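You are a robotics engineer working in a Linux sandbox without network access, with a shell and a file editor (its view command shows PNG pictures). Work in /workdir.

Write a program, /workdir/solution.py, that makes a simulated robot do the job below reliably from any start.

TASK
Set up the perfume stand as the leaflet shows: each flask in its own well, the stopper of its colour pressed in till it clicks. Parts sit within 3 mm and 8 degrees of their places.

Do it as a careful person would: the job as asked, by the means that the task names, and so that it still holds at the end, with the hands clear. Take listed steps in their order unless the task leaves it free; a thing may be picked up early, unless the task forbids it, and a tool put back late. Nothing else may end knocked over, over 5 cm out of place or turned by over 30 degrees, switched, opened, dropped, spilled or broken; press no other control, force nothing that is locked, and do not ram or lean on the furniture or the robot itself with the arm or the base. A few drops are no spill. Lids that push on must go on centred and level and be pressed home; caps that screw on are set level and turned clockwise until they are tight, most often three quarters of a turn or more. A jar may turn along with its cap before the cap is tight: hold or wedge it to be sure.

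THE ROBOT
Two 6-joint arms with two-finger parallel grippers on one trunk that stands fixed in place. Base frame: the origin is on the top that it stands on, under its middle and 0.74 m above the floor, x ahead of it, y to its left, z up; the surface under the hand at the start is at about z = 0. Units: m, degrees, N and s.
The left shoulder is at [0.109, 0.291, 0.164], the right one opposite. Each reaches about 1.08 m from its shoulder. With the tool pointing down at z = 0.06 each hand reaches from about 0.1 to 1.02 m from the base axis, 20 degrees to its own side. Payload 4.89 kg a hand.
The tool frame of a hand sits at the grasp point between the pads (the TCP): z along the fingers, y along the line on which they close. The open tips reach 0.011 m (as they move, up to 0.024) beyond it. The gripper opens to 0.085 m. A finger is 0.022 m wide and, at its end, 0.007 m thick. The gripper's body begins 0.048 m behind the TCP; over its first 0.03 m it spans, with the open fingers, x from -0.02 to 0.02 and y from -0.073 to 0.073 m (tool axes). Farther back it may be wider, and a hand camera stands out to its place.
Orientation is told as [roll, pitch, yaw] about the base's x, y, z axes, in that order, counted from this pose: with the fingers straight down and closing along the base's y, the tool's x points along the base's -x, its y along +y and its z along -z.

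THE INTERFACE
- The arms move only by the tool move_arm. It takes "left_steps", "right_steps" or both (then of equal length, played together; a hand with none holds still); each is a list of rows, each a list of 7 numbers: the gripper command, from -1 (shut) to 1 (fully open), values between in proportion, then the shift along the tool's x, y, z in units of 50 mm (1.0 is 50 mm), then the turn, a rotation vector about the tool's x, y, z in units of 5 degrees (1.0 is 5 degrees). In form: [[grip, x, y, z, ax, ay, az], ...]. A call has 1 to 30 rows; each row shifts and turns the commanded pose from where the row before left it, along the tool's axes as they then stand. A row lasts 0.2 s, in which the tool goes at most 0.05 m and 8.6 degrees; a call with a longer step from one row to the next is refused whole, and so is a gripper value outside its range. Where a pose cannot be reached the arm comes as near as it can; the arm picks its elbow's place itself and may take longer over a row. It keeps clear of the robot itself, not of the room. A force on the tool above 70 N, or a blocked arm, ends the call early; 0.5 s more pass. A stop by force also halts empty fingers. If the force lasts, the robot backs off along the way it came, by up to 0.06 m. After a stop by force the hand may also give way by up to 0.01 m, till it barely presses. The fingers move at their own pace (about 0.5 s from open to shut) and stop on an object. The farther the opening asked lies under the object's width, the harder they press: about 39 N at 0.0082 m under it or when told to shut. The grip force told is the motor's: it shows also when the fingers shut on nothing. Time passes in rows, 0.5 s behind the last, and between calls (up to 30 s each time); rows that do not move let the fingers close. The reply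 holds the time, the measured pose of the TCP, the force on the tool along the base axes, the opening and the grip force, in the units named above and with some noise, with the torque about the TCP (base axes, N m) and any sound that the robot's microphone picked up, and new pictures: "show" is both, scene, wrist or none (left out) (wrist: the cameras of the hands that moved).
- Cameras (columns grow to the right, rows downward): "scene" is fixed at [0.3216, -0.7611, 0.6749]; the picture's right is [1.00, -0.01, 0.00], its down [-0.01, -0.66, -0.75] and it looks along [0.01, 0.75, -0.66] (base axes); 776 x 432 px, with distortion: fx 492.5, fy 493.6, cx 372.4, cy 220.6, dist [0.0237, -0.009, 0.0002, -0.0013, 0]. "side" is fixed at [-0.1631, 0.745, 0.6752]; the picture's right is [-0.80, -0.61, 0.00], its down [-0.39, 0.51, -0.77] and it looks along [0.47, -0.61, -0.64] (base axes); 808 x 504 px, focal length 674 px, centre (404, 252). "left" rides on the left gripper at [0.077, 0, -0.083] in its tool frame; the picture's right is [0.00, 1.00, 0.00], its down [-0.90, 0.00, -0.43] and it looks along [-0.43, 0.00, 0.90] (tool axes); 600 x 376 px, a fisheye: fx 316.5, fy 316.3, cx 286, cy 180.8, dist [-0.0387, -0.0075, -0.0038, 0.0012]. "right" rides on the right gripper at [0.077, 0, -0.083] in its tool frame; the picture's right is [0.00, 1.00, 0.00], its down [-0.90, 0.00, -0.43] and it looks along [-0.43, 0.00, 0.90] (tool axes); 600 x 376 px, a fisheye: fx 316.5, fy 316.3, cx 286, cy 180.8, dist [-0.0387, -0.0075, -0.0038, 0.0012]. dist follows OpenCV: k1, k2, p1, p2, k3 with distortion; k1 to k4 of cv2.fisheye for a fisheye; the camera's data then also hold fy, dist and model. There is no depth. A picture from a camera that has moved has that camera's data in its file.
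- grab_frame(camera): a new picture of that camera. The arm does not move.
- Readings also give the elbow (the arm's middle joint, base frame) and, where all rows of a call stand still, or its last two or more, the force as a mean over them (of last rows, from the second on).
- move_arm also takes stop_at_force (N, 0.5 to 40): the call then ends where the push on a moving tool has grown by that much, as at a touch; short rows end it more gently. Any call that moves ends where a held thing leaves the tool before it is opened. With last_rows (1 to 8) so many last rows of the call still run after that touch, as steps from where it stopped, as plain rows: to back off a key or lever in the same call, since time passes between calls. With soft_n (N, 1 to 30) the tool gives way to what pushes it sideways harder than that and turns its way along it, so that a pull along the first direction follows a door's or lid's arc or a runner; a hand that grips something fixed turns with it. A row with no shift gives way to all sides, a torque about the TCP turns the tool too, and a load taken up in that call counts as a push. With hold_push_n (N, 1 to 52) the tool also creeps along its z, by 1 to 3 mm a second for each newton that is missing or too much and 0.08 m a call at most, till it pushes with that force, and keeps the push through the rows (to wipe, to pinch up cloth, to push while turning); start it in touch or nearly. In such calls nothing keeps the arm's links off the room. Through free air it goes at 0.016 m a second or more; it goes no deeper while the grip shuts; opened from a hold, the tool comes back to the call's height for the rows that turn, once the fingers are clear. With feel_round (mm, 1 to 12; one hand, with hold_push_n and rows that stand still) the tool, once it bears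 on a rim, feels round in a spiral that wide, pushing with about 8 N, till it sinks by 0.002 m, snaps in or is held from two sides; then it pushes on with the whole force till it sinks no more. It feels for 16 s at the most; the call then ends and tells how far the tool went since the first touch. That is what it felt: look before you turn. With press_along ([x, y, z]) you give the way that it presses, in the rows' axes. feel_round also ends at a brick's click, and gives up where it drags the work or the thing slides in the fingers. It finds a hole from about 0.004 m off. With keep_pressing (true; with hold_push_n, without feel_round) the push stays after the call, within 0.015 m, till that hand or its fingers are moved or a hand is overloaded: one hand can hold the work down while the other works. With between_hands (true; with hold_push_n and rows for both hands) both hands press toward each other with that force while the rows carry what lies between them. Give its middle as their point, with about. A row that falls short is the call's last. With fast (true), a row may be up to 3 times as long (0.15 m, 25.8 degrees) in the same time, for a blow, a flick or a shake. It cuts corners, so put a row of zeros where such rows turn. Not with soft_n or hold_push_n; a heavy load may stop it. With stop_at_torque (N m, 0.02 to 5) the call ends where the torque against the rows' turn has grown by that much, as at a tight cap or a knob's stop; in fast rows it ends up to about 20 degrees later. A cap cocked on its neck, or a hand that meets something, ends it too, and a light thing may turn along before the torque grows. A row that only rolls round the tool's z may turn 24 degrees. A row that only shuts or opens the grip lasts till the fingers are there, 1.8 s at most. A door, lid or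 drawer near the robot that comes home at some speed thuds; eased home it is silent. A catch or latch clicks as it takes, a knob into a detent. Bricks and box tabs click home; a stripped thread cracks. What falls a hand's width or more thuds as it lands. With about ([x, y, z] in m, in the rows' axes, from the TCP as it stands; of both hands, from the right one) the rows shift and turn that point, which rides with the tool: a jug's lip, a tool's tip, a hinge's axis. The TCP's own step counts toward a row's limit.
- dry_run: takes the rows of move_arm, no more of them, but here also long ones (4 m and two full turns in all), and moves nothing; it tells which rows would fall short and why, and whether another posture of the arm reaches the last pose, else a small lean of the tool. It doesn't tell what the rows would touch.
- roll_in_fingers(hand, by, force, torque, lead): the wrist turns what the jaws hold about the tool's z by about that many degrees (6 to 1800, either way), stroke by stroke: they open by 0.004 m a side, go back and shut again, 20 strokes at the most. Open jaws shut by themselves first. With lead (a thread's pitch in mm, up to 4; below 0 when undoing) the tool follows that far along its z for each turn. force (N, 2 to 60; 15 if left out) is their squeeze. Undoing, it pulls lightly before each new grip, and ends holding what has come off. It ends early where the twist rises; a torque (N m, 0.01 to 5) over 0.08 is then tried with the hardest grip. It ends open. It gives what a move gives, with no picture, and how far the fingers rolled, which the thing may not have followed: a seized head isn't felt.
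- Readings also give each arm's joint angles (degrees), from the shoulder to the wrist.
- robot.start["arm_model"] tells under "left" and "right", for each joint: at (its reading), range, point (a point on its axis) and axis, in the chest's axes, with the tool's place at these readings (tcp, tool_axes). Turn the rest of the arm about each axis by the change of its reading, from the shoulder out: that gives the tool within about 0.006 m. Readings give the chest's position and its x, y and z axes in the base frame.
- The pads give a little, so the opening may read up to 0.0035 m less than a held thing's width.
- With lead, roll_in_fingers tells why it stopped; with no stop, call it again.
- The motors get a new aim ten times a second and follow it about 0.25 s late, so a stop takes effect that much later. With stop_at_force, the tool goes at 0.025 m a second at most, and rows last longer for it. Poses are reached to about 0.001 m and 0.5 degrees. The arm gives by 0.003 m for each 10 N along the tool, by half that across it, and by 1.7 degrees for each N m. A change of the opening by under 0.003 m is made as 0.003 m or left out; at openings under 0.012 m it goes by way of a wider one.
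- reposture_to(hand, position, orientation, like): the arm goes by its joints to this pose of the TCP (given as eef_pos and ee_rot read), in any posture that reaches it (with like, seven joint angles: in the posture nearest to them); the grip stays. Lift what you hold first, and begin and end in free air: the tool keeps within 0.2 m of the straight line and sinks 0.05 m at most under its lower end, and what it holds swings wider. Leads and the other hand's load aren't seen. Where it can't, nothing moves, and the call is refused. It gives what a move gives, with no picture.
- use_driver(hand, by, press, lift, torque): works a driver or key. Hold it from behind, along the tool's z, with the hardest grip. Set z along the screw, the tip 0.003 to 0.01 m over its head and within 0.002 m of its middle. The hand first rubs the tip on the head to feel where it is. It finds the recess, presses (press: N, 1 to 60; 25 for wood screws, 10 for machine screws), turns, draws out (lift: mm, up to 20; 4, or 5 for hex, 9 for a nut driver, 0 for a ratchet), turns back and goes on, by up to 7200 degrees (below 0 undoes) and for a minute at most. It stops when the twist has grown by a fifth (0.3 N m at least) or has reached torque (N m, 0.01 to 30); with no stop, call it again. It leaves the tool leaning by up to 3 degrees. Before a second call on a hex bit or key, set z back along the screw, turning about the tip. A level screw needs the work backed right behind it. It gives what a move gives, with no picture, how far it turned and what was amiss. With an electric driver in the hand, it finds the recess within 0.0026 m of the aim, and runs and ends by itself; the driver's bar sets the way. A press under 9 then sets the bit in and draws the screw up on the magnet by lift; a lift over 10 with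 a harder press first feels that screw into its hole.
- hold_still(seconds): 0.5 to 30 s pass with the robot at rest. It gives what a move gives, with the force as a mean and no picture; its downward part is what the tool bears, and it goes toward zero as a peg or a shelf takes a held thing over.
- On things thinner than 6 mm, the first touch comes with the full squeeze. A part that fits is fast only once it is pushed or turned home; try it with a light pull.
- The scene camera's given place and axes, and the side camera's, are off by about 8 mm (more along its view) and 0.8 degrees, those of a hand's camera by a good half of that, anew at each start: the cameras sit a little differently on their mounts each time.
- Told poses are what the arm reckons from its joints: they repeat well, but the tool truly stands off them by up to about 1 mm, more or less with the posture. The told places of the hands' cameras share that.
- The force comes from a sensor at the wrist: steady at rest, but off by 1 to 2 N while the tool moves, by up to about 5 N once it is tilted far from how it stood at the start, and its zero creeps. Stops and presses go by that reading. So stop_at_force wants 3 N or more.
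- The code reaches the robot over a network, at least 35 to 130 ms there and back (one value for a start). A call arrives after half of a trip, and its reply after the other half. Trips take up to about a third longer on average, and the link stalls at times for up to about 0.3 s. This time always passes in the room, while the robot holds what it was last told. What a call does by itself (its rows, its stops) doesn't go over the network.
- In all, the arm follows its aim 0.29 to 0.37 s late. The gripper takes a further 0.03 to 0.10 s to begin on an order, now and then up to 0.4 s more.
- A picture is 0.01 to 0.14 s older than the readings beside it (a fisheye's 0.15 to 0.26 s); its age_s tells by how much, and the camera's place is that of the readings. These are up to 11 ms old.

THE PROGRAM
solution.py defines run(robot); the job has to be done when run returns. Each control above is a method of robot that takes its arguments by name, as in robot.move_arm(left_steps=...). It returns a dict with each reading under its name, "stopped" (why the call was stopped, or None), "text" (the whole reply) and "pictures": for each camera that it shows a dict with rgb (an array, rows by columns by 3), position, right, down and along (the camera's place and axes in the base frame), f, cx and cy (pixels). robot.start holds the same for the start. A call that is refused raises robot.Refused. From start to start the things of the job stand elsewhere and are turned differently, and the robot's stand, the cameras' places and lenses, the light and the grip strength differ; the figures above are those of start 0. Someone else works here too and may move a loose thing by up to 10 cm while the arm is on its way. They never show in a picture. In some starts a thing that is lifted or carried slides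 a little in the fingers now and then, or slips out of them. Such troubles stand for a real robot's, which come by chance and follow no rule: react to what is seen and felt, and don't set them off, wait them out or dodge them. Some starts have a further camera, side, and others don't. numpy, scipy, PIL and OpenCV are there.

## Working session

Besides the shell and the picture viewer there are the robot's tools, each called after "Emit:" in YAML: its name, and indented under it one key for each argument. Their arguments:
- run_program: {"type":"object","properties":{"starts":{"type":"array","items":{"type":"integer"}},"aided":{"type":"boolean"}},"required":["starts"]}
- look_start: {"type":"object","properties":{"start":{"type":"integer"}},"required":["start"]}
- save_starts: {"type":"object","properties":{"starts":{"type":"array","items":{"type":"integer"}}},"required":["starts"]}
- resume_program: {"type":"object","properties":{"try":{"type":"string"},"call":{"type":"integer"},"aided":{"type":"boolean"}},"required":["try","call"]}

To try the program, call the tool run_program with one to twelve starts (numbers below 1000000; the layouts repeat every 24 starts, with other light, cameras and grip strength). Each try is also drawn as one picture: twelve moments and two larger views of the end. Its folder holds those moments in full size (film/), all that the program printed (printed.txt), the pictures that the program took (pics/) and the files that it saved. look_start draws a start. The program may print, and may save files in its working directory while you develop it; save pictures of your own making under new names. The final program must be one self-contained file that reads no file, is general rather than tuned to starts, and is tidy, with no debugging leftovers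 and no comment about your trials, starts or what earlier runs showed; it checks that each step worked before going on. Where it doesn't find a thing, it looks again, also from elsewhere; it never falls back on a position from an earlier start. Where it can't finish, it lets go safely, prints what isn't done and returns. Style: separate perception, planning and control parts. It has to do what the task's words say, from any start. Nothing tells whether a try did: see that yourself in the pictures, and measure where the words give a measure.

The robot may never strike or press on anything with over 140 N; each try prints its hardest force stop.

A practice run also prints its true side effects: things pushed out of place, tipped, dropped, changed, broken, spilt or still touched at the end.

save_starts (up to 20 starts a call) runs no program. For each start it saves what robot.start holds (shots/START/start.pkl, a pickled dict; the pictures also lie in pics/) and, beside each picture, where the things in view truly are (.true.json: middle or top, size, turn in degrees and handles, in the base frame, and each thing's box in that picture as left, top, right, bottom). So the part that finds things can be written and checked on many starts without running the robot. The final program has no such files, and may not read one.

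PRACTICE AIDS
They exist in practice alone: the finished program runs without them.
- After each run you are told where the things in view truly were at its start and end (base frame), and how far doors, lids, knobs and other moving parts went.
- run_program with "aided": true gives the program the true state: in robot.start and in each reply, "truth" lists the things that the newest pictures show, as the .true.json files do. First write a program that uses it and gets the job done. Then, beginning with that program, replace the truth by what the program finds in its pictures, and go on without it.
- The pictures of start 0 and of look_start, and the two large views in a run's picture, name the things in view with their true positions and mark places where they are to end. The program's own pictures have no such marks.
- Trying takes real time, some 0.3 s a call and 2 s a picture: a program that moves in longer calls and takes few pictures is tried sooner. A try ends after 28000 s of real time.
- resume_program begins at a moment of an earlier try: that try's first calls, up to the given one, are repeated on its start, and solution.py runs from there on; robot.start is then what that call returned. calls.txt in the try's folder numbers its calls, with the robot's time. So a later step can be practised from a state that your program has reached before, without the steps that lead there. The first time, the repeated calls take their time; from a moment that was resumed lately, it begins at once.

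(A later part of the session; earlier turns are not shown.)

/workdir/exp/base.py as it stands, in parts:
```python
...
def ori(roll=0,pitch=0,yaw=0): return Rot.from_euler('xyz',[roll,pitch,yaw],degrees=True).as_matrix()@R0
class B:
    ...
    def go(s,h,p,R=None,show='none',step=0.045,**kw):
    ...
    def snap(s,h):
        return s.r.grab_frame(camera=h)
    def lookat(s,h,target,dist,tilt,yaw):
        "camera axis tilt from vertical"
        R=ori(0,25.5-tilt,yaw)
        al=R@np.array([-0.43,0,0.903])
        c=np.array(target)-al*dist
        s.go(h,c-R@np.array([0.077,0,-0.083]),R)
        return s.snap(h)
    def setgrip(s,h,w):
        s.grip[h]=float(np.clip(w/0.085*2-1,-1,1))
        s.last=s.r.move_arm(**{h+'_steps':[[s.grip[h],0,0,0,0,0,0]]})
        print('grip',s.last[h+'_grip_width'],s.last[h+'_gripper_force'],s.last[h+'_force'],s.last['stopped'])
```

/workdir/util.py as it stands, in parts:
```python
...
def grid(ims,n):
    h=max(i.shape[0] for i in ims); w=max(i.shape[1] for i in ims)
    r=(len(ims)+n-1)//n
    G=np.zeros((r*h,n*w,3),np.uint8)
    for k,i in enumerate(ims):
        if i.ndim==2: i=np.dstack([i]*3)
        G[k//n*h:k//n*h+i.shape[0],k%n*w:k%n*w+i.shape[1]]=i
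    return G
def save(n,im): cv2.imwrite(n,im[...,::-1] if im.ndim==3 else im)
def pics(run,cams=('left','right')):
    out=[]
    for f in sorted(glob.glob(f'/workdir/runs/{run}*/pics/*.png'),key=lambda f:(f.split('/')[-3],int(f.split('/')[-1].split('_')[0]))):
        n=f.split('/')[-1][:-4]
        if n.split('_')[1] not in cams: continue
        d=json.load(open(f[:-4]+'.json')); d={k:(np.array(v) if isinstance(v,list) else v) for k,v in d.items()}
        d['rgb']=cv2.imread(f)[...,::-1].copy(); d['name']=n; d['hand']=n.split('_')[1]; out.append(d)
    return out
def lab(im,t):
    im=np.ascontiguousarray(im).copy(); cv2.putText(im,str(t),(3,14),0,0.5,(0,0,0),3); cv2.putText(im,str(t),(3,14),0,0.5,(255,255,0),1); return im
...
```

Emit:
run_program:
  starts: [5]
  aided: true

```text
start 5: the program ran to its end; ended at 112 s after 95 calls; force stops 0; side effects: none; picture: runs/004_start5/film.png
truly, at the start (base frame, m): sandstone stand middle [0.3, 0.02, 0.018], turned -90.0 degrees; red flask middle [0.281, 0.25, 0.035], turned -53.0 degrees; orange flask middle [0.4, 0.282, 0.035], turned -56.0 degrees; green flask middle [0.428, 0.461, 0.035], turned -69.0 degrees; blue flask middle [0.206, -0.005, 0.035], turned -35.0 degrees; red stopper middle [0.192, -0.275, 0.01], turned -34.0 degrees; orange stopper middle [0.228, -0.086, 0.01], turned 91.0 degrees; green stopper middle [0.213, -0.193, 0.01], turned -17.0 degrees; blue stopper middle [0.401, 0.032, 0.01], turned -1.0 degrees; leaflet middle [0.601, 0.071, 0.133], turned -80.0 degrees; clay pot middle [0.66, 0.54, 0.046], turned -90.0 degrees; stopper rack middle [0.3, -0.28, 0.02], turned -90.0 degrees
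truly, at the end (base frame, m): sandstone stand middle [0.3, 0.02, 0.018], turned -90.0 degrees; red flask middle [0.304, 0.125, 0.06], turned -54.0 degrees; orange flask middle [0.308, 0.055, 0.054], turned -90.0 degrees; green flask middle [0.308, -0.015, 0.054], turned -91.0 degrees; blue flask middle [0.308, -0.084, 0.054], turned -90.0 degrees; red stopper middle [0.192, -0.275, 0.01], turned -34.0 degrees; orange stopper middle [0.228, -0.086, 0.01], turned 91.0 degrees; green stopper middle [0.146, -0.15, 0.01], turned 66.0 degrees; blue stopper middle [0.401, 0.032, 0.01], turned -1.0 degrees; stopper rack middle [0.3, -0.28, 0.02], turned -90.0 degrees; clay pot middle [0.64, -0.5, 0.046], turned -90.0 degrees; leaflet middle [0.601, 0.071, 0.133], turned -80.0 degrees; clay pot middle [0.66, 0.54, 0.046], turned -90.0 degrees
.1, 0.0, -0.8] w 0.0403 None [-20.1, -25.2, 0.0, 116.1, 90.8, 89.9, -19.9] 79.3 None
go right [0.3875 0.032  0.25  ] err [-0.6 -0.4  0.1] [0. 0. 0.] F [-0.2, -0.1, 0.3] w 0.0851 None [40.2, 8.1, 0.0, 95.6, 103.7, 90.0, 40.2] 82.6 None
grip 0.0347 0.1 [-0.2, 0.1, 0.2] None
go right [0.3875 0.032  0.2   ] err [ 0.2  0.4 -0.9] [-0.1  0.   0. ] F [-0.3, 0.0, 0.6] w 0.0347 None [40.2, 10.3, 0.0, 100.8, 111.1, 89.9, 40.2] 85.1 None
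go right [ 0.25 -0.19  0.2 ] err [-0.4 -0.2  1.3] [0.3 0.3 0.1] F [-0.5, 0.2, 0.3] w 0.0347 None [24.1, -30.5, 0.0, 133.3, 102.9, 90.4, -48.8] 88.0 None
go right [ 0.2001 -0.189   0.2   ] err [0.4 0.  0. ] [-0.2 -0.2 -0. ] F [1.1, 0.2, -0.3] w 0.0347 None [29.0, -36.1, 0.0, 135.6, 99.2, 90.1, -134.0] 91.2 None
go right [ 0.2001 -0.189   0.04  ] err [-0.7  0.5  0.9] [ 0.1 -0.3  0.1] F [0.3, 0.2, 0.4] w 0.0347 None [28.9, -18.7, 0.0, 155.0, 136.2, 89.7, -134.0] 92.7 None
   TRUE green stopper [0.163, -0.158, 0.01] 69.0 90 [-0.004, 0.023]
go right [ 0.2001 -0.189   0.015 ] err [0.6 0.5 8.3] [0.2 0.2 0.1] F [0.7, 0.0, 1.6] w 0.0347 stopped in row 8 (right hand): the force on the tool changed by as much as was asked; the commanded pose now lies on the row's line, as far along as the tool got [29.1, -14.2, 0.0, 156.7, 142.8, 90.0, -133.9] 95.1 None
go right [ 0.2001 -0.189   0.026 ] err [-0.6 -0.4 -0.1] [ 0.2 -0.3 -0.4] F [-0.2, -0.3, 0.3] w 0.0347 None [28.6, -15.2, 0.0, 156.5, 141.2, 89.7, -134.8] 96.1 None
grip 0.0 31.9 [0.3, -0.5, 0.3] None
   TRUE green stopper [0.146, -0.15, 0.01] 66.0 90 [-0.004, 0.023]
go right [ 0.2001 -0.189   0.15  ] err [-0.1  0.7 -0.2] [-0.2  0.3 -0. ] F [-0.4, -0.6, -0.1] w 0.0 None [29.2, -33.8, 0.0, 142.4, 108.7, 90.0, -134.2] 98.7 None
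go right [ 0.42 -0.25  0.15] err [ 0.8 -0.5 -0.8] [ 0.  -0.2  0.2] F [-0.2, 0.0, 0.1] w 0.0 None [5.4, -9.0, 0.0, 128.5, 119.6, 89.9, -54.3] 102.1 None
go right [ 0.42 -0.25  0.04] err [-0.9  0.   0.5] [-0.   0.2 -0.1] F [-0.2, 0.1, 0.6] w 0.0 None [5.6, 3.8, 0.0, 137.4, 141.2, 89.9, -54.3] 103.5 None
go right [ 0.42   -0.25    0.0265] err [ 0.1 -0.1 -0.1] [ 0.  -0.1  0. ] F [0.2, -0.1, 0.4] w 0.0 None [5.5, 6.2, 0.0, 138.1, 144.3, 89.9, -54.3] 105.0 None
grip 0.0347 0.0 [0.0, 0.2, 0.3] None
go right [ 0.42 -0.25  0.12] err [ 0.2 -0.4  0.5] [ 0.1  0.  -0. ] F [0.0, 0.1, -0.3] w 0.0347 None [5.5, -6.4, 0.0, 131.3, 125.0, 89.9, -54.3] 107.9 None
   TRUE green stopper [0.146, -0.15, 0.01] 66.0 90 [-0.004, 0.023]
   TRUE green stopper [0.146, -0.15, 0.01] 66.0 90 [-0.004, 0.023]
```

```bash
cd /workdir; cat $(ls -d runs/* | tail -1)/printed.txt | cut -c1-260
```

```text
go right [ 0.45 -0.45  0.35] err [-1.2 -0.3 -0.5] [-0.2 -0.2 -0. ] F [0.1, 0.3, 0.1] w 0.0851 None [-24.8, -17.2, 0.0, 104.1, 86.9, 89.6, -24.7] 2.3 None
===== red
go left [0.281 0.25  0.2  ] err [ 0.4  0.7 -0.8] [ 0.  -0.1  0. ] F [0.2, 1.2, -0.2] w 0.0851 None [8.7, -34.6, 0.0, 135.3, 100.8, 90.0, 8.7] 4.3 None
grip 0.04 0.0 [0.6, 1.3, -0.4] None
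   TRUE red flask [0.281, 0.25, 0.035] -53.0 0 [0.0, 0.07]
go left [0.281 0.25  0.076] err [-0.7  0.2  0.4] [0.  0.1 0. ] F [0.6, 0.5, 0.2] w 0.04 None [8.8, -23.5, 0.0, 150.4, 126.8, 90.0, 8.8] 7.7 None
grip 0.0193 39.7 [0.0, 0.5, 0.3] None
   TRUE red flask [0.281, 0.25, 0.035] -53.0 0 [0.0, 0.07]
go left [0.281 0.25  0.19 ] err [-0.1  0.1  0.3] [0.  0.1 0. ] F [0.2, 0.3, -1.6] w 0.0193 None [8.8, -34.1, 0.0, 136.4, 102.2, 90.0, 8.8] 10.6 None
go left [0.308 0.125 0.19 ] err [ 0.2 -1.  -0.6] [-0.1  0.1  0. ] F [0.3, -0.1, -1.5] w 0.0193 None [29.7, -13.8, 0.0, 125.6, 111.7, 90.0, 29.7] 11.9 None
go left [0.308 0.125 0.118] err [0.3 0.1 0.7] [ 0.  -0.4  0. ] F [0.2, -0.4, -1.0] w 0.0193 None [29.7, -8.2, 0.0, 133.2, 125.3, 90.2, 29.7] 13.4 None
[0.3086, 0.1252, 0.1186] [0.0, -0.3, 0.0] [0.1, -0.2, -1.0]
[0.3086, 0.1252, 0.1186] [0.0, -0.3, 0.0] [0.2, -0.3, -1.1]
   TRUE red flask [0.31, 0.125, 0.077] -53.0 0 [0.042, 0.112]
go left [0.308 0.125 0.085] err [ 0.2  0.1 26.4] [ 0.  -0.3  0. ] F [-0.3, 0.0, -2.0] w 0.0193 stopped in row 5 (left hand): the force on the tool changed by as much as was asked; the commanded pose now lies on the row's line, as far along as the tool got [29.
   TRUE sandstone stand [0.3, 0.02, 0.018] -90.0 0 [0.0, 0.036]
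   TRUE red flask [0.309, 0.125, 0.07] -53.0 0 [0.035, 0.105]
grip 0.04 0.0 [-0.3, 0.4, -0.9] None
go left [0.308 0.125 0.2  ] err [ 0.2  0.1 -0.1] [ 0.1  0.2 -0. ] F [-0.2, 0.3, -0.4] w 0.04 None [29.6, -14.7, 0.0, 124.7, 110.2, 90.0, 29.6] 20.0 None
   TRUE red flask [0.303, 0.126, 0.061] -54.0 9 [0.022, 0.099]
===== orange
go left [0.4   0.282 0.2  ] err [ 0.7  0.4 -0.6] [0.3 0.  0. ] F [-0.1, -0.1, 0.9] w 0.04 None [0.4, -17.7, 0.0, 126.6, 109.0, 89.7, 0.4] 21.9 None
grip 0.04 0.1 [-0.3, -0.2, 0.5] None
   TRUE orange flask [0.4, 0.282, 0.035] -56.0 0 [0.0, 0.07]
go left [0.4   0.282 0.076] err [ 0.1  0.3 -0.1] [0.1 0.  0. ] F [0.8, 0.7, -0.1] w 0.04 None [0.6, -6.0, 0.0, 139.2, 133.3, 89.9, 0.6] 24.7 None
grip 0.0193 39.9 [-0.1, 0.4, 0.2] None
   TRUE orange flask [0.401, 0.282, 0.035] -56.0 0 [0.0, 0.07]
go left [0.4   0.282 0.19 ] err [-0.7  0.4  0.1] [ 0.  -0.1  0. ] F [0.3, 1.0, -1.1] w 0.0193 None [0.6, -17.3, 0.0, 127.9, 110.6, 90.0, 0.6] 27.5 None
go left [0.3095 0.055  0.19  ] err [ 0.  -0.9 -1.1] [-0.4 -0.1  0.1] F [0.9, -0.2, -0.9] w 0.0193 None [38.3, -5.0, 0.0, 118.6, 113.6, 90.4, 4.2] 29.5 None
go left [0.3095 0.055  0.118 ] err [0.4 0.3 0.1] [0.3 0.1 0.1] F [0.1, 0.3, -0.7] w 0.0193 None [37.8, 0.4, 0.0, 125.3, 125.7, 89.7, 3.7] 31.1 None
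[0.31, 0.0552, 0.1185] [-0.3, 0.1, -34.0] [-0.1, 0.4, -0.7]
[0.31, 0.0552, 0.1184] [-0.3, 0.1, -34.0] [0.1, 0.4, -0.6]
   TRUE orange flask [0.311, 0.054, 0.077] -90.0 0 [0.042, 0.112]
go left [0.3095 0.055  0.085 ] err [ 0.1  0.  26.3] [ 0.3  0.1 -0. ] F [-0.8, 0.7, -0.2] w 0.0193 stopped in row 5 (left hand): the force on the tool changed by as much as was asked; the commanded pose now lies on the row's line, as far along as the tool got [
   TRUE sandstone stand [0.3, 0.02, 0.018] -90.0 0 [0.0, 0.036]
   TRUE orange flask [0.31, 0.054, 0.07] -90.0 0 [0.035, 0.105]
grip 0.04 0.1 [-0.2, 0.4, -0.2] None
go left [0.3095 0.055  0.2   ] err [-0.2  0.2  0. ] [ 0.  -0.1  0. ] F [-0.3, 0.7, -0.7] w 0.04 None [37.8, -5.9, 0.0, 117.6, 111.7, 89.7, 3.8] 37.6 None
   TRUE orange flask [0.308, 0.055, 0.054] -90.0 0 [0.019, 0.089]
===== green
go left [0.428 0.461 0.2  ] err [-0.2  0.3  0.9] [ 0.3 -0.2  0.1] F [0.0, 0.1, -0.7] w 0.04 None [-27.9, -17.4, 0.0, 126.2, 108.9, 89.7, -28.0] 40.5 None
grip 0.04 0.2 [0.2, -0.1, -0.7] None
   TRUE green flask [0.428, 0.461, 0.035] -69.0 0 [0.0, 0.07]
go left [0.428 0.461 0.076] err [-0.2  0.3 -0.7] [-0.2  0.2 -0.4] F [-0.7, 0.7, 0.4] w 0.04 None [-27.5, -5.2, 0.0, 138.7, 133.3, 90.2, -27.1] 43.3 None
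grip 0.0193 40.0 [-0.6, 0.5, 0.1] None
   TRUE green flask [0.428, 0.461, 0.035] -69.0 0 [0.0, 0.07]
go left [0.428 0.461 0.19 ] err [-0.2 -0.7  0. ] [-0.2  0.2  0.1] F [0.6, 0.1, -1.2] w 0.0193 None [-27.3, -16.5, 0.0, 127.3, 110.7, 90.2, -27.5] 46.2 None
go left [ 0.308  -0.0135  0.19  ] err [-1.6  0.6  1.4] [ 0.1 -0.2  0. ] F [0.9, 0.1, -1.5] w 0.0193 None [44.7, 2.6, 0.0, 110.8, 113.6, 90.0, 19.7] 49.3 None
go left [ 0.308  -0.0135  0.118 ] err [ 1.2  0.  -0.3] [ 0.1 -0.2  0. ] F [0.9, -0.4, -1.2] w 0.0193 None [44.6, 8.1, 0.0, 117.0, 125.3, 90.0, 19.6] 50.8 None
[0.3091, -0.0135, 0.1176] [-0.1, -0.2, -25.0] [0.9, -0.2, -1.3]
[0.3091, -0.0135, 0.1176] [-0.1, -0.2, -25.0] [1.0, -0.1, -1.4]
   TRUE green flask [0.309, -0.014, 0.077] -95.0 0 [0.042, 0.112]
go left [ 0.308  -0.0135  0.085 ] err [ 0.4 -0.4 25.1] [ 0.2 -0.1  0. ] F [-0.3, -1.1, -0.5] w 0.0193 stopped in row 5 (left hand): the force on the tool changed by as much as was asked; the commanded pose now lies on the row's line, as far along as the tool g
   TRUE sandstone stand [0.3, 0.02, 0.018] -90.0 0 [0.0, 0.036]
   TRUE green flask [0.309, -0.015, 0.069] -95.0 0 [0.034, 0.104]
grip 0.0403 0.2 [-0.4, -0.5, -0.3] None
go left [ 0.308  -0.0135  0.2   ] err [ 0.1 -0.2 -0.5] [-0.2  0.2 -0. ] F [-0.3, 0.0, -0.1] w 0.0403 None [44.7, 2.5, 0.0, 109.5, 111.9, 90.0, 19.7] 57.3 None
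   TRUE green flask [0.308, -0.015, 0.054] -91.0 0 [0.019, 0.089]
===== blue
go left [ 0.206 -0.005  0.2  ] err [-0.1 -0.6  0.2] [-0.2 -0.   0.2] F [0.2, 0.4, 0.2] w 0.0403 None [53.9, -4.6, 0.0, 116.3, 111.7, 90.2, 18.7] 58.9 None
grip 0.0403 0.1 [0.2, 0.5, 0.2] None
   TRUE blue flask [0.206, -0.005, 0.035] -35.0 0 [0.0, 0.07]
go left [ 0.206 -0.005  0.076] err [0.3 0.3 0. ] [-0.1 -0.1 -0.2] F [0.0, -0.2, 0.0] w 0.0403 None [53.7, 5.9, 0.0, 127.4, 133.4, 90.1, 19.0] 61.8 None
grip 0.0187 39.9 [-0.6, 0.5, 0.3] None
   TRUE blue flask [0.206, -0.005, 0.035] -35.0 0 [0.0, 0.07]
go left [ 0.206 -0.005  0.19 ] err [ 0.   0.2 -0.1] [-0.1 -0.1 -0.2] F [0.4, 0.3, -1.8] w 0.0187 None [53.7, -4.2, 0.0, 117.6, 113.5, 90.1, 19.0] 64.5 None
go left [ 0.308 -0.085  0.19 ] err [ 0.2 -0.5  0. ] [ 0.1 -0.2  0.2] F [0.7, 0.7, -0.9] w 0.0187 None [50.0, 11.3, 0.0, 101.0, 112.4, 89.7, -40.2] 66.8 None
go left [ 0.308 -0.085  0.118] err [-0.2  0.5 -0.3] [ 0.2 -0.2  0.1] F [0.3, -0.2, -0.5] w 0.0187 None [49.9, 15.9, 0.0, 107.0, 122.9, 89.7, -40.2] 68.3 None
[0.3077, -0.0845, 0.1175] [-0.2, -0.2, -90.1] [0.4, -0.2, -0.5]
[0.3077, -0.0845, 0.1176] [-0.2, -0.2, -90.1] [0.2, -0.2, -0.4]
   TRUE blue flask [0.308, -0.085, 0.076] -90.0 0 [0.041, 0.111]
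go left [ 0.308 -0.085  0.085] err [ 0.1  0.3 10.7] [0.1 0.3 0.1] F [0.0, 0.2, 0.3] w 0.0187 stopped in row 10 (left hand): the force on the tool changed by as much as was asked; the commanded pose now lies on the row's line, as far along as the tool got [50.1
   TRUE sandstone stand [0.3, 0.02, 0.018] -90.0 0 [0.0, 0.036]
   TRUE blue flask [0.308, -0.085, 0.054] -90.0 0 [0.019, 0.089]
grip 0.0403 0.1 [-0.2, 0.4, -0.5] None
go left [ 0.308 -0.085  0.2  ] err [-0.5  0.3  0.2] [-0.  -0.1  0. ] F [0.6, 0.2, 0.1] w 0.0403 None [50.2, 10.9, 0.0, 99.9, 110.5, 90.1, -40.0] 76.0 None
   TRUE blue flask [0.308, -0.084, 0.054] -90.0 0 [0.019, 0.089]
go left [0.4 0.4 0.3] err [-2.2  0.4 -0.2] [ 0.2  0.1 -0.2] F [-0.1, 0.0, -0.8] w 0.0403 None [-20.1, -25.2, 0.0, 116.1, 90.8, 89.9, -19.9] 79.3 None
go right [0.3875 0.032  0.25  ] err [-0.6 -0.4  0.1] [0. 0. 0.] F [-0.2, -0.1, 0.3] w 0.0851 None [40.2, 8.1, 0.0, 95.6, 103.7, 90.0, 40.2] 82.6 None
grip 0.0347 0.1 [-0.2, 0.1, 0.2] None
go right [0.3875 0.032  0.2   ] err [ 0.2  0.4 -0.9] [-0.1  0.   0. ] F [-0.3, 0.0, 0.6] w 0.0347 None [40.2, 10.3, 0.0, 100.8, 111.1, 89.9, 40.2] 85.1 None
go right [ 0.25 -0.19  0.2 ] err [-0.4 -0.2  1.3] [0.3 0.3 0.1] F [-0.5, 0.2, 0.3] w 0.0347 None [24.1, -30.5, 0.0, 133.3, 102.9, 90.4, -48.8] 88.0 None
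go right [ 0.2001 -0.189   0.2   ] err [0.4 0.  0. ] [-0.2 -0.2 -0. ] F [1.1, 0.2, -0.3] w 0.0347 None [29.0, -36.1, 0.0, 135.6, 99.2, 90.1, -134.0] 91.2 None
go right [ 0.2001 -0.189   0.04  ] err [-0.7  0.5  0.9] [ 0.1 -0.3  0.1] F [0.3, 0.2, 0.4] w 0.0347 None [28.9, -18.7, 0.0, 155.0, 136.2, 89.7, -134.0] 92.7 None
   TRUE green stopper [0.163, -0.158, 0.01] 69.0 90 [-0.004, 0.023]
go right [ 0.2001 -0.189   0.015 ] err [0.6 0.5 8.3] [0.2 0.2 0.1] F [0.7, 0.0, 1.6] w 0.0347 stopped in row 8 (right hand): the force on the tool changed by as much as was asked; the commanded pose now lies on the row's line, as far along as the tool got [29.
go right [ 0.2001 -0.189   0.026 ] err [-0.6 -0.4 -0.1] [ 0.2 -0.3 -0.4] F [-0.2, -0.3, 0.3] w 0.0347 None [28.6, -15.2, 0.0, 156.5, 141.2, 89.7, -134.8] 96.1 None
grip 0.0 31.9 [0.3, -0.5, 0.3] None
   TRUE green stopper [0.146, -0.15, 0.01] 66.0 90 [-0.004, 0.023]
go right [ 0.2001 -0.189   0.15  ] err [-0.1  0.7 -0.2] [-0.2  0.3 -0. ] F [-0.4, -0.6, -0.1] w 0.0 None [29.2, -33.8, 0.0, 142.4, 108.7, 90.0, -134.2] 98.7 None
go right [ 0.42 -0.25  0.15] err [ 0.8 -0.5 -0.8] [ 0.  -0.2  0.2] F [-0.2, 0.0, 0.1] w 0.0 None [5.4, -9.0, 0.0, 128.5, 119.6, 89.9, -54.3] 102.1 None
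go right [ 0.42 -0.25  0.04] err [-0.9  0.   0.5] [-0.   0.2 -0.1] F [-0.2, 0.1, 0.6] w 0.0 None [5.6, 3.8, 0.0, 137.4, 141.2, 89.9, -54.3] 103.5 None
go right [ 0.42   -0.25    0.0265] err [ 0.1 -0.1 -0.1] [ 0.  -0.1  0. ] F [0.2, -0.1, 0.4] w 0.0 None [5.5, 6.2, 0.0, 138.1, 144.3, 89.9, -54.3] 105.0 None
grip 0.0347 0.0 [0.0, 0.2, 0.3] None
go right [ 0.42 -0.25  0.12] err [ 0.2 -0.4  0.5] [ 0.1  0.  -0. ] F [0.0, 0.1, -0.3] w 0.0347 None [5.5, -6.4, 0.0, 131.3, 125.0, 89.9, -54.3] 107.9 None
   TRUE green stopper [0.146, -0.15, 0.01] 66.0 90 [-0.004, 0.023]
   TRUE green stopper [0.146, -0.15, 0.01] 66.0 90 [-0.004, 0.023]
```

```bash
cd /workdir; python3 -c "
from util import *
P=pics('004')[2:]
save('v/a.png',grid([lab(p['rgb'],p['name']) for p in P[:6]+P[18:27]],3))
"; tail -3 runs/004_start5/calls.txt
```

```text
93 108.0 s grab_frame
94 111.7 s hold_still
95 111.8 s grab_frame
```

View /workdir/v/a.png

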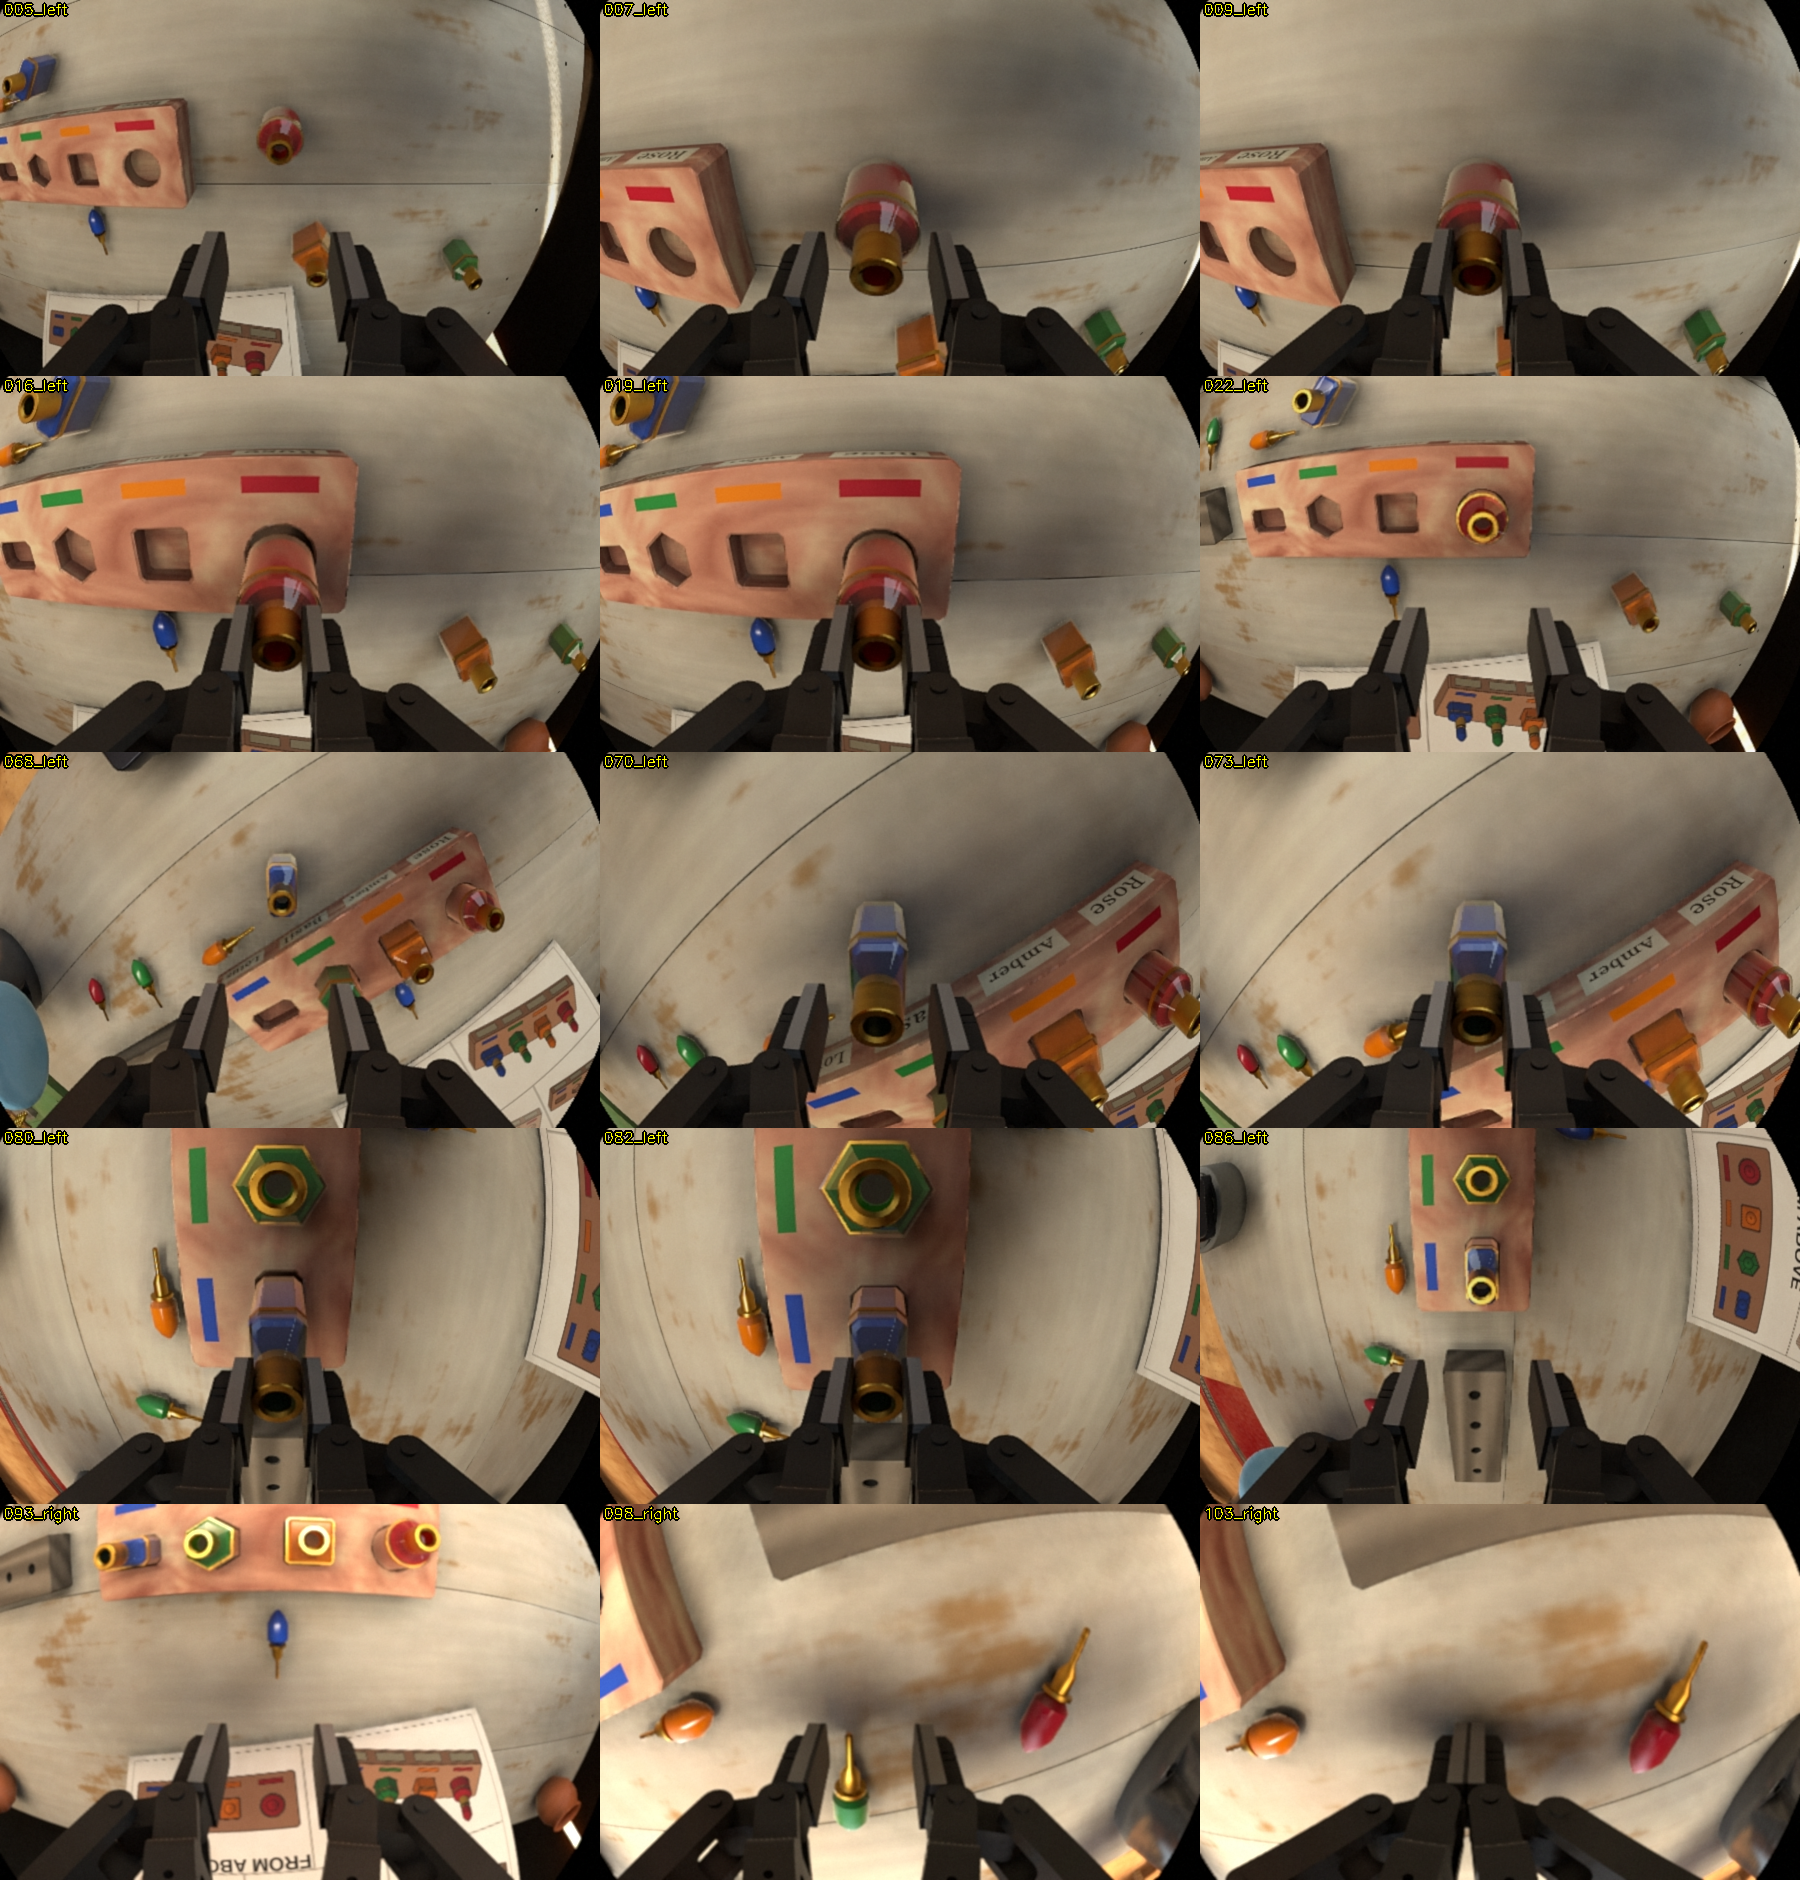

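```bash
cd /workdir; cat exp/base.py - > solution.py <<'E'
def tr(r,*names):
    o=None
    for t in r.get('truth',[]):
        if any(n in t['name'] for n in names): print('   TRUE',t['name'],t['centre'],t['yaw'],t['tilt'],t['foot_top_z']); o=t
    return o
ez=np.array([0,0,1.])
def frame(yaw,th,s):
    a=np.array([np.cos(np.radians(yaw)),np.sin(np.radians(yaw)),0]); th=np.radians(th)
    z=-np.cos(th)*ez+np.sin(th)*a; x=s*(np.cos(th)*a+np.sin(th)*ez)
    return np.stack([x,np.cross(z,x),z],1),a
def run(robot):
    robot.start.update(robot.hold_still(seconds=0.5))
    b=B(robot); h='right'; b.setgrip(h,0.032)
    b.go(h,[.42,-.25,.2]); b.go(h,[.3875,.032,.2],ori(0,0,180)); b.go(h,[.3875,.032,.06]);b.go(h,[.3875,.032,.027],ori(0,0,179),step=0.01);tr(b.snap(h),'blue st')
    b.setgrip(h,0); tr(b.snap(h),'blue st')
    b.go(h,[.3875,.032,.17]);  b.go(h,[.42,-.2,.17],ori(0,0,150)); b.go(h,[.42,-.2,.17],ori(0,0,0));b.go(h,[.42,-.2,.17],ori(0,0,-100)); b.go(h,[.42,-.2,.04]); b.go(h,[.42,-.2,.0275],ori(0,0,-100),step=0.004); b.setgrip(h,0.032); b.go(h,[.42,-.2,.12]); tr(b.snap(h),'blue st')
    robot.hold_still(seconds=3); t=tr(b.snap(h),'blue st')
    R,a=frame(t['yaw'],45,1); g=np.array([-.0057,0,.0182]); c=np.array(t['centre'])-0.0135*a; c[2]=0.0095
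    b.go(h,c-R@g+ez*0.1,R); b.go(h,c-R@g+ez*0.025,R); b.snap(h); b.go(h,c-R@g,R,step=0.005,stop_at_force=5); b.setgrip(h,0); tr(b.snap(h),'blue st')
    b.go(h,c-R@g+ez*0.18,R); tr(b.snap(h),'blue st')
    R2,_=frame(150,45,-1)
    print(R2.T@-ez,R.T@a)
    n=np.array([.308,-.0845,.089])
    b.go(h,n+ez*0.1-R2@g,R2); b.go(h,n+ez*0.055-R2@g,R2,step=0.02); b.go(h,n+ez*0.055-R2@g,R2); tr(b.snap(h),'blue')
    b.go('left',[.3,.2,.3],ori(0,0,-60)); b.lookat('left',n,0.27,55,-55)
    b.go(h,n+ez*0.012-R2@g,R2,step=0.003,stop_at_force=4); tr(b.snap(h),'blue'); b.snap('left')
    print(b.last['text'])
    b.setgrip(h,0.032);  tr(b.snap(h),'blue'); b.snap('left')
    b.go(h,n+ez*0.08-R2@g,R2); tr(b.snap(h),'blue')
    R=ori(0,0,0); b.go(h,n+ez*0.08,R); b.go(h,n+ez*0.037,R,step=0.01); b.setgrip(h,0); tr(b.snap(h),'blue'); b.snap('left')
    for i in range(12):
        b.last=robot.move_arm(right_steps=[[-1,0,0,0.03,0,0,0]]); print(b.last[h+'_eef_pos'],b.last[h+'_force'],b.last['stopped'],[l for l in b.last['text'].split('\n') if not l.startswith(('left','right','chest','time'))]); tr(b.last,'blue st')
        if b.last[h+'_force'][2]>45: break
    tr(b.snap(h),'blue'); b.snap('left'); print(b.last.keys())
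    for i in range(12):
        b.last=robot.move_arm(right_steps=[[-1,0,0,-0.04,0,0,0]]); print(b.last[h+'_eef_pos'],b.last[h+'_force'],b.last['stopped']); tr(b.last,'blue')
    b.setgrip(h,0.032); b.go(h,n+ez*0.12,R); tr(b.snap(h),'blue'); b.snap('left')
E
```

```text
(no output)
```

Emit:
resume_program:
  try: "004_start5"
  call: 95
  aided: true

```text
start 5: the program ran to its end; ended at 207 s after 78 calls; force stops 0; side effects: none; picture: runs/005_start5/film.png
truly, at the start (base frame, m): sandstone stand middle [0.3, 0.02, 0.018], turned -90.0 degrees; red flask middle [0.281, 0.25, 0.035], turned -53.0 degrees; orange flask middle [0.4, 0.282, 0.035], turned -56.0 degrees; green flask middle [0.428, 0.461, 0.035], turned -69.0 degrees; blue flask middle [0.206, -0.005, 0.035], turned -35.0 degrees; red stopper middle [0.192, -0.275, 0.01], turned -34.0 degrees; orange stopper middle [0.228, -0.086, 0.01], turned 91.0 degrees; green stopper middle [0.213, -0.193, 0.01], turned -17.0 degrees; blue stopper middle [0.401, 0.032, 0.01], turned -1.0 degrees; leaflet middle [0.601, 0.071, 0.133], turned -80.0 degrees; clay pot middle [0.66, 0.54, 0.046], turned -90.0 degrees; stopper rack middle [0.3, -0.28, 0.02], turned -90.0 degrees
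truly, at the end (base frame, m): sandstone stand middle [0.3, 0.02, 0.018], turned -90.0 degrees; red flask middle [0.308, 0.125, 0.054], turned -54.0 degrees; orange flask middle [0.308, 0.055, 0.054], turned -90.0 degrees; green flask middle [0.308, -0.015, 0.054], turned -91.0 degrees; blue flask middle [0.308, -0.085, 0.054], turned -90.0 degrees; red stopper middle [0.192, -0.275, 0.01], turned -34.0 degrees; orange stopper middle [0.228, -0.086, 0.01], turned 91.0 degrees; green stopper middle [0.146, -0.15, 0.01], turned 66.0 degrees; blue stopper middle [0.417, -0.183, 0.009], turned 171.0 degrees; stopper rack middle [0.3, -0.28, 0.02], turned -90.0 degrees; leaflet middle [0.601, 0.071, 0.133], turned -80.0 degrees
] [0.7, -2.0, 9.8] None
   TRUE blue flask [0.308, -0.085, 0.054] -90.0 0 [0.019, 0.089]
   TRUE blue stopper [0.417, -0.183, 0.009] 171.0 90 [-0.002, 0.021]
[0.3083, -0.0848, 0.1127] [0.4, -0.9, 3.7] None
   TRUE blue flask [0.308, -0.085, 0.054] -90.0 0 [0.019, 0.089]
   TRUE blue stopper [0.417, -0.183, 0.009] 171.0 90 [-0.002, 0.021]
[0.3082, -0.085, 0.1137] [0.7, -0.3, 0.2] None
   TRUE blue flask [0.308, -0.085, 0.054] -90.0 0 [0.019, 0.089]
   TRUE blue stopper [0.417, -0.183, 0.009] 171.0 90 [-0.002, 0.021]
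[0.3081, -0.0848, 0.1158] [-0.1, -0.2, 0.2] None
   TRUE blue flask [0.308, -0.085, 0.054] -90.0 0 [0.019, 0.089]
   TRUE blue stopper [0.417, -0.183, 0.009] 171.0 90 [-0.002, 0.021]
[0.3081, -0.0848, 0.1177] [-0.1, -0.6, -0.5] None
   TRUE blue flask [0.308, -0.085, 0.054] -90.0 0 [0.019, 0.089]
   TRUE blue stopper [0.417, -0.183, 0.009] 171.0 90 [-0.002, 0.021]
[0.3083, -0.0848, 0.1197] [0.2, 0.0, -0.3] None
   TRUE blue flask [0.308, -0.085, 0.054] -90.0 0 [0.019, 0.089]
   TRUE blue stopper [0.417, -0.183, 0.009] 171.0 90 [-0.002, 0.021]
[0.3081, -0.0848, 0.1219] [0.1, -0.2, -0.4] None
   TRUE blue flask [0.308, -0.085, 0.054] -90.0 0 [0.019, 0.089]
   TRUE blue stopper [0.417, -0.183, 0.009] 171.0 90 [-0.002, 0.021]
[0.3081, -0.0848, 0.1237] [0.3, -0.3, -0.8] None
   TRUE blue flask [0.308, -0.085, 0.054] -90.0 0 [0.019, 0.089]
   TRUE blue stopper [0.417, -0.183, 0.009] 171.0 90 [-0.002, 0.021]
[0.3084, -0.0845, 0.1258] [0.2, -0.7, -0.5] None
   TRUE blue flask [0.308, -0.085, 0.054] -90.0 0 [0.019, 0.089]
   TRUE blue stopper [0.417, -0.183, 0.009] 171.0 90 [-0.002, 0.021]
[0.3082, -0.0847, 0.128] [-0.3, -0.3, -0.3] None
   TRUE blue flask [0.308, -0.085, 0.054] -90.0 0 [0.019, 0.089]
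   TRUE blue stopper [0.417, -0.183, 0.009] 171.0 90 [-0.002, 0.021]
[0.3084, -0.0846, 0.1298] [0.4, -0.1, 0.1] None
   TRUE blue flask [0.308, -0.085, 0.054] -90.0 0 [0.019, 0.089]
   TRUE blue stopper [0.417, -0.183, 0.009] 171.0 90 [-0.002, 0.021]
[0.3082, -0.0847, 0.1317] [0.2, 0.1, -0.3] None
   TRUE blue flask [0.308, -0.085, 0.054] -90.0 0 [0.019, 0.089]
   TRUE blue stopper [0.417, -0.183, 0.009] 171.0 90 [-0.002, 0.021]
grip 0.032 0.1 [0.2, 0.2, -0.3] None
go right [ 0.308  -0.0845  0.209 ] err [-0.1  0.2  0.7] [ 0.2 -0.1 -0.2] F [-0.3, -0.3, -0.7] w 0.032 None [34.9, -10.0, 0.0, 119.5, 109.4, 90.2, 34.7] 206.3 None
   TRUE blue flask [0.308, -0.085, 0.054] -90.0 0 [0.019, 0.089]
   TRUE blue stopper [0.417, -0.183, 0.009] 171.0 90 [-0.002, 0.021]
```

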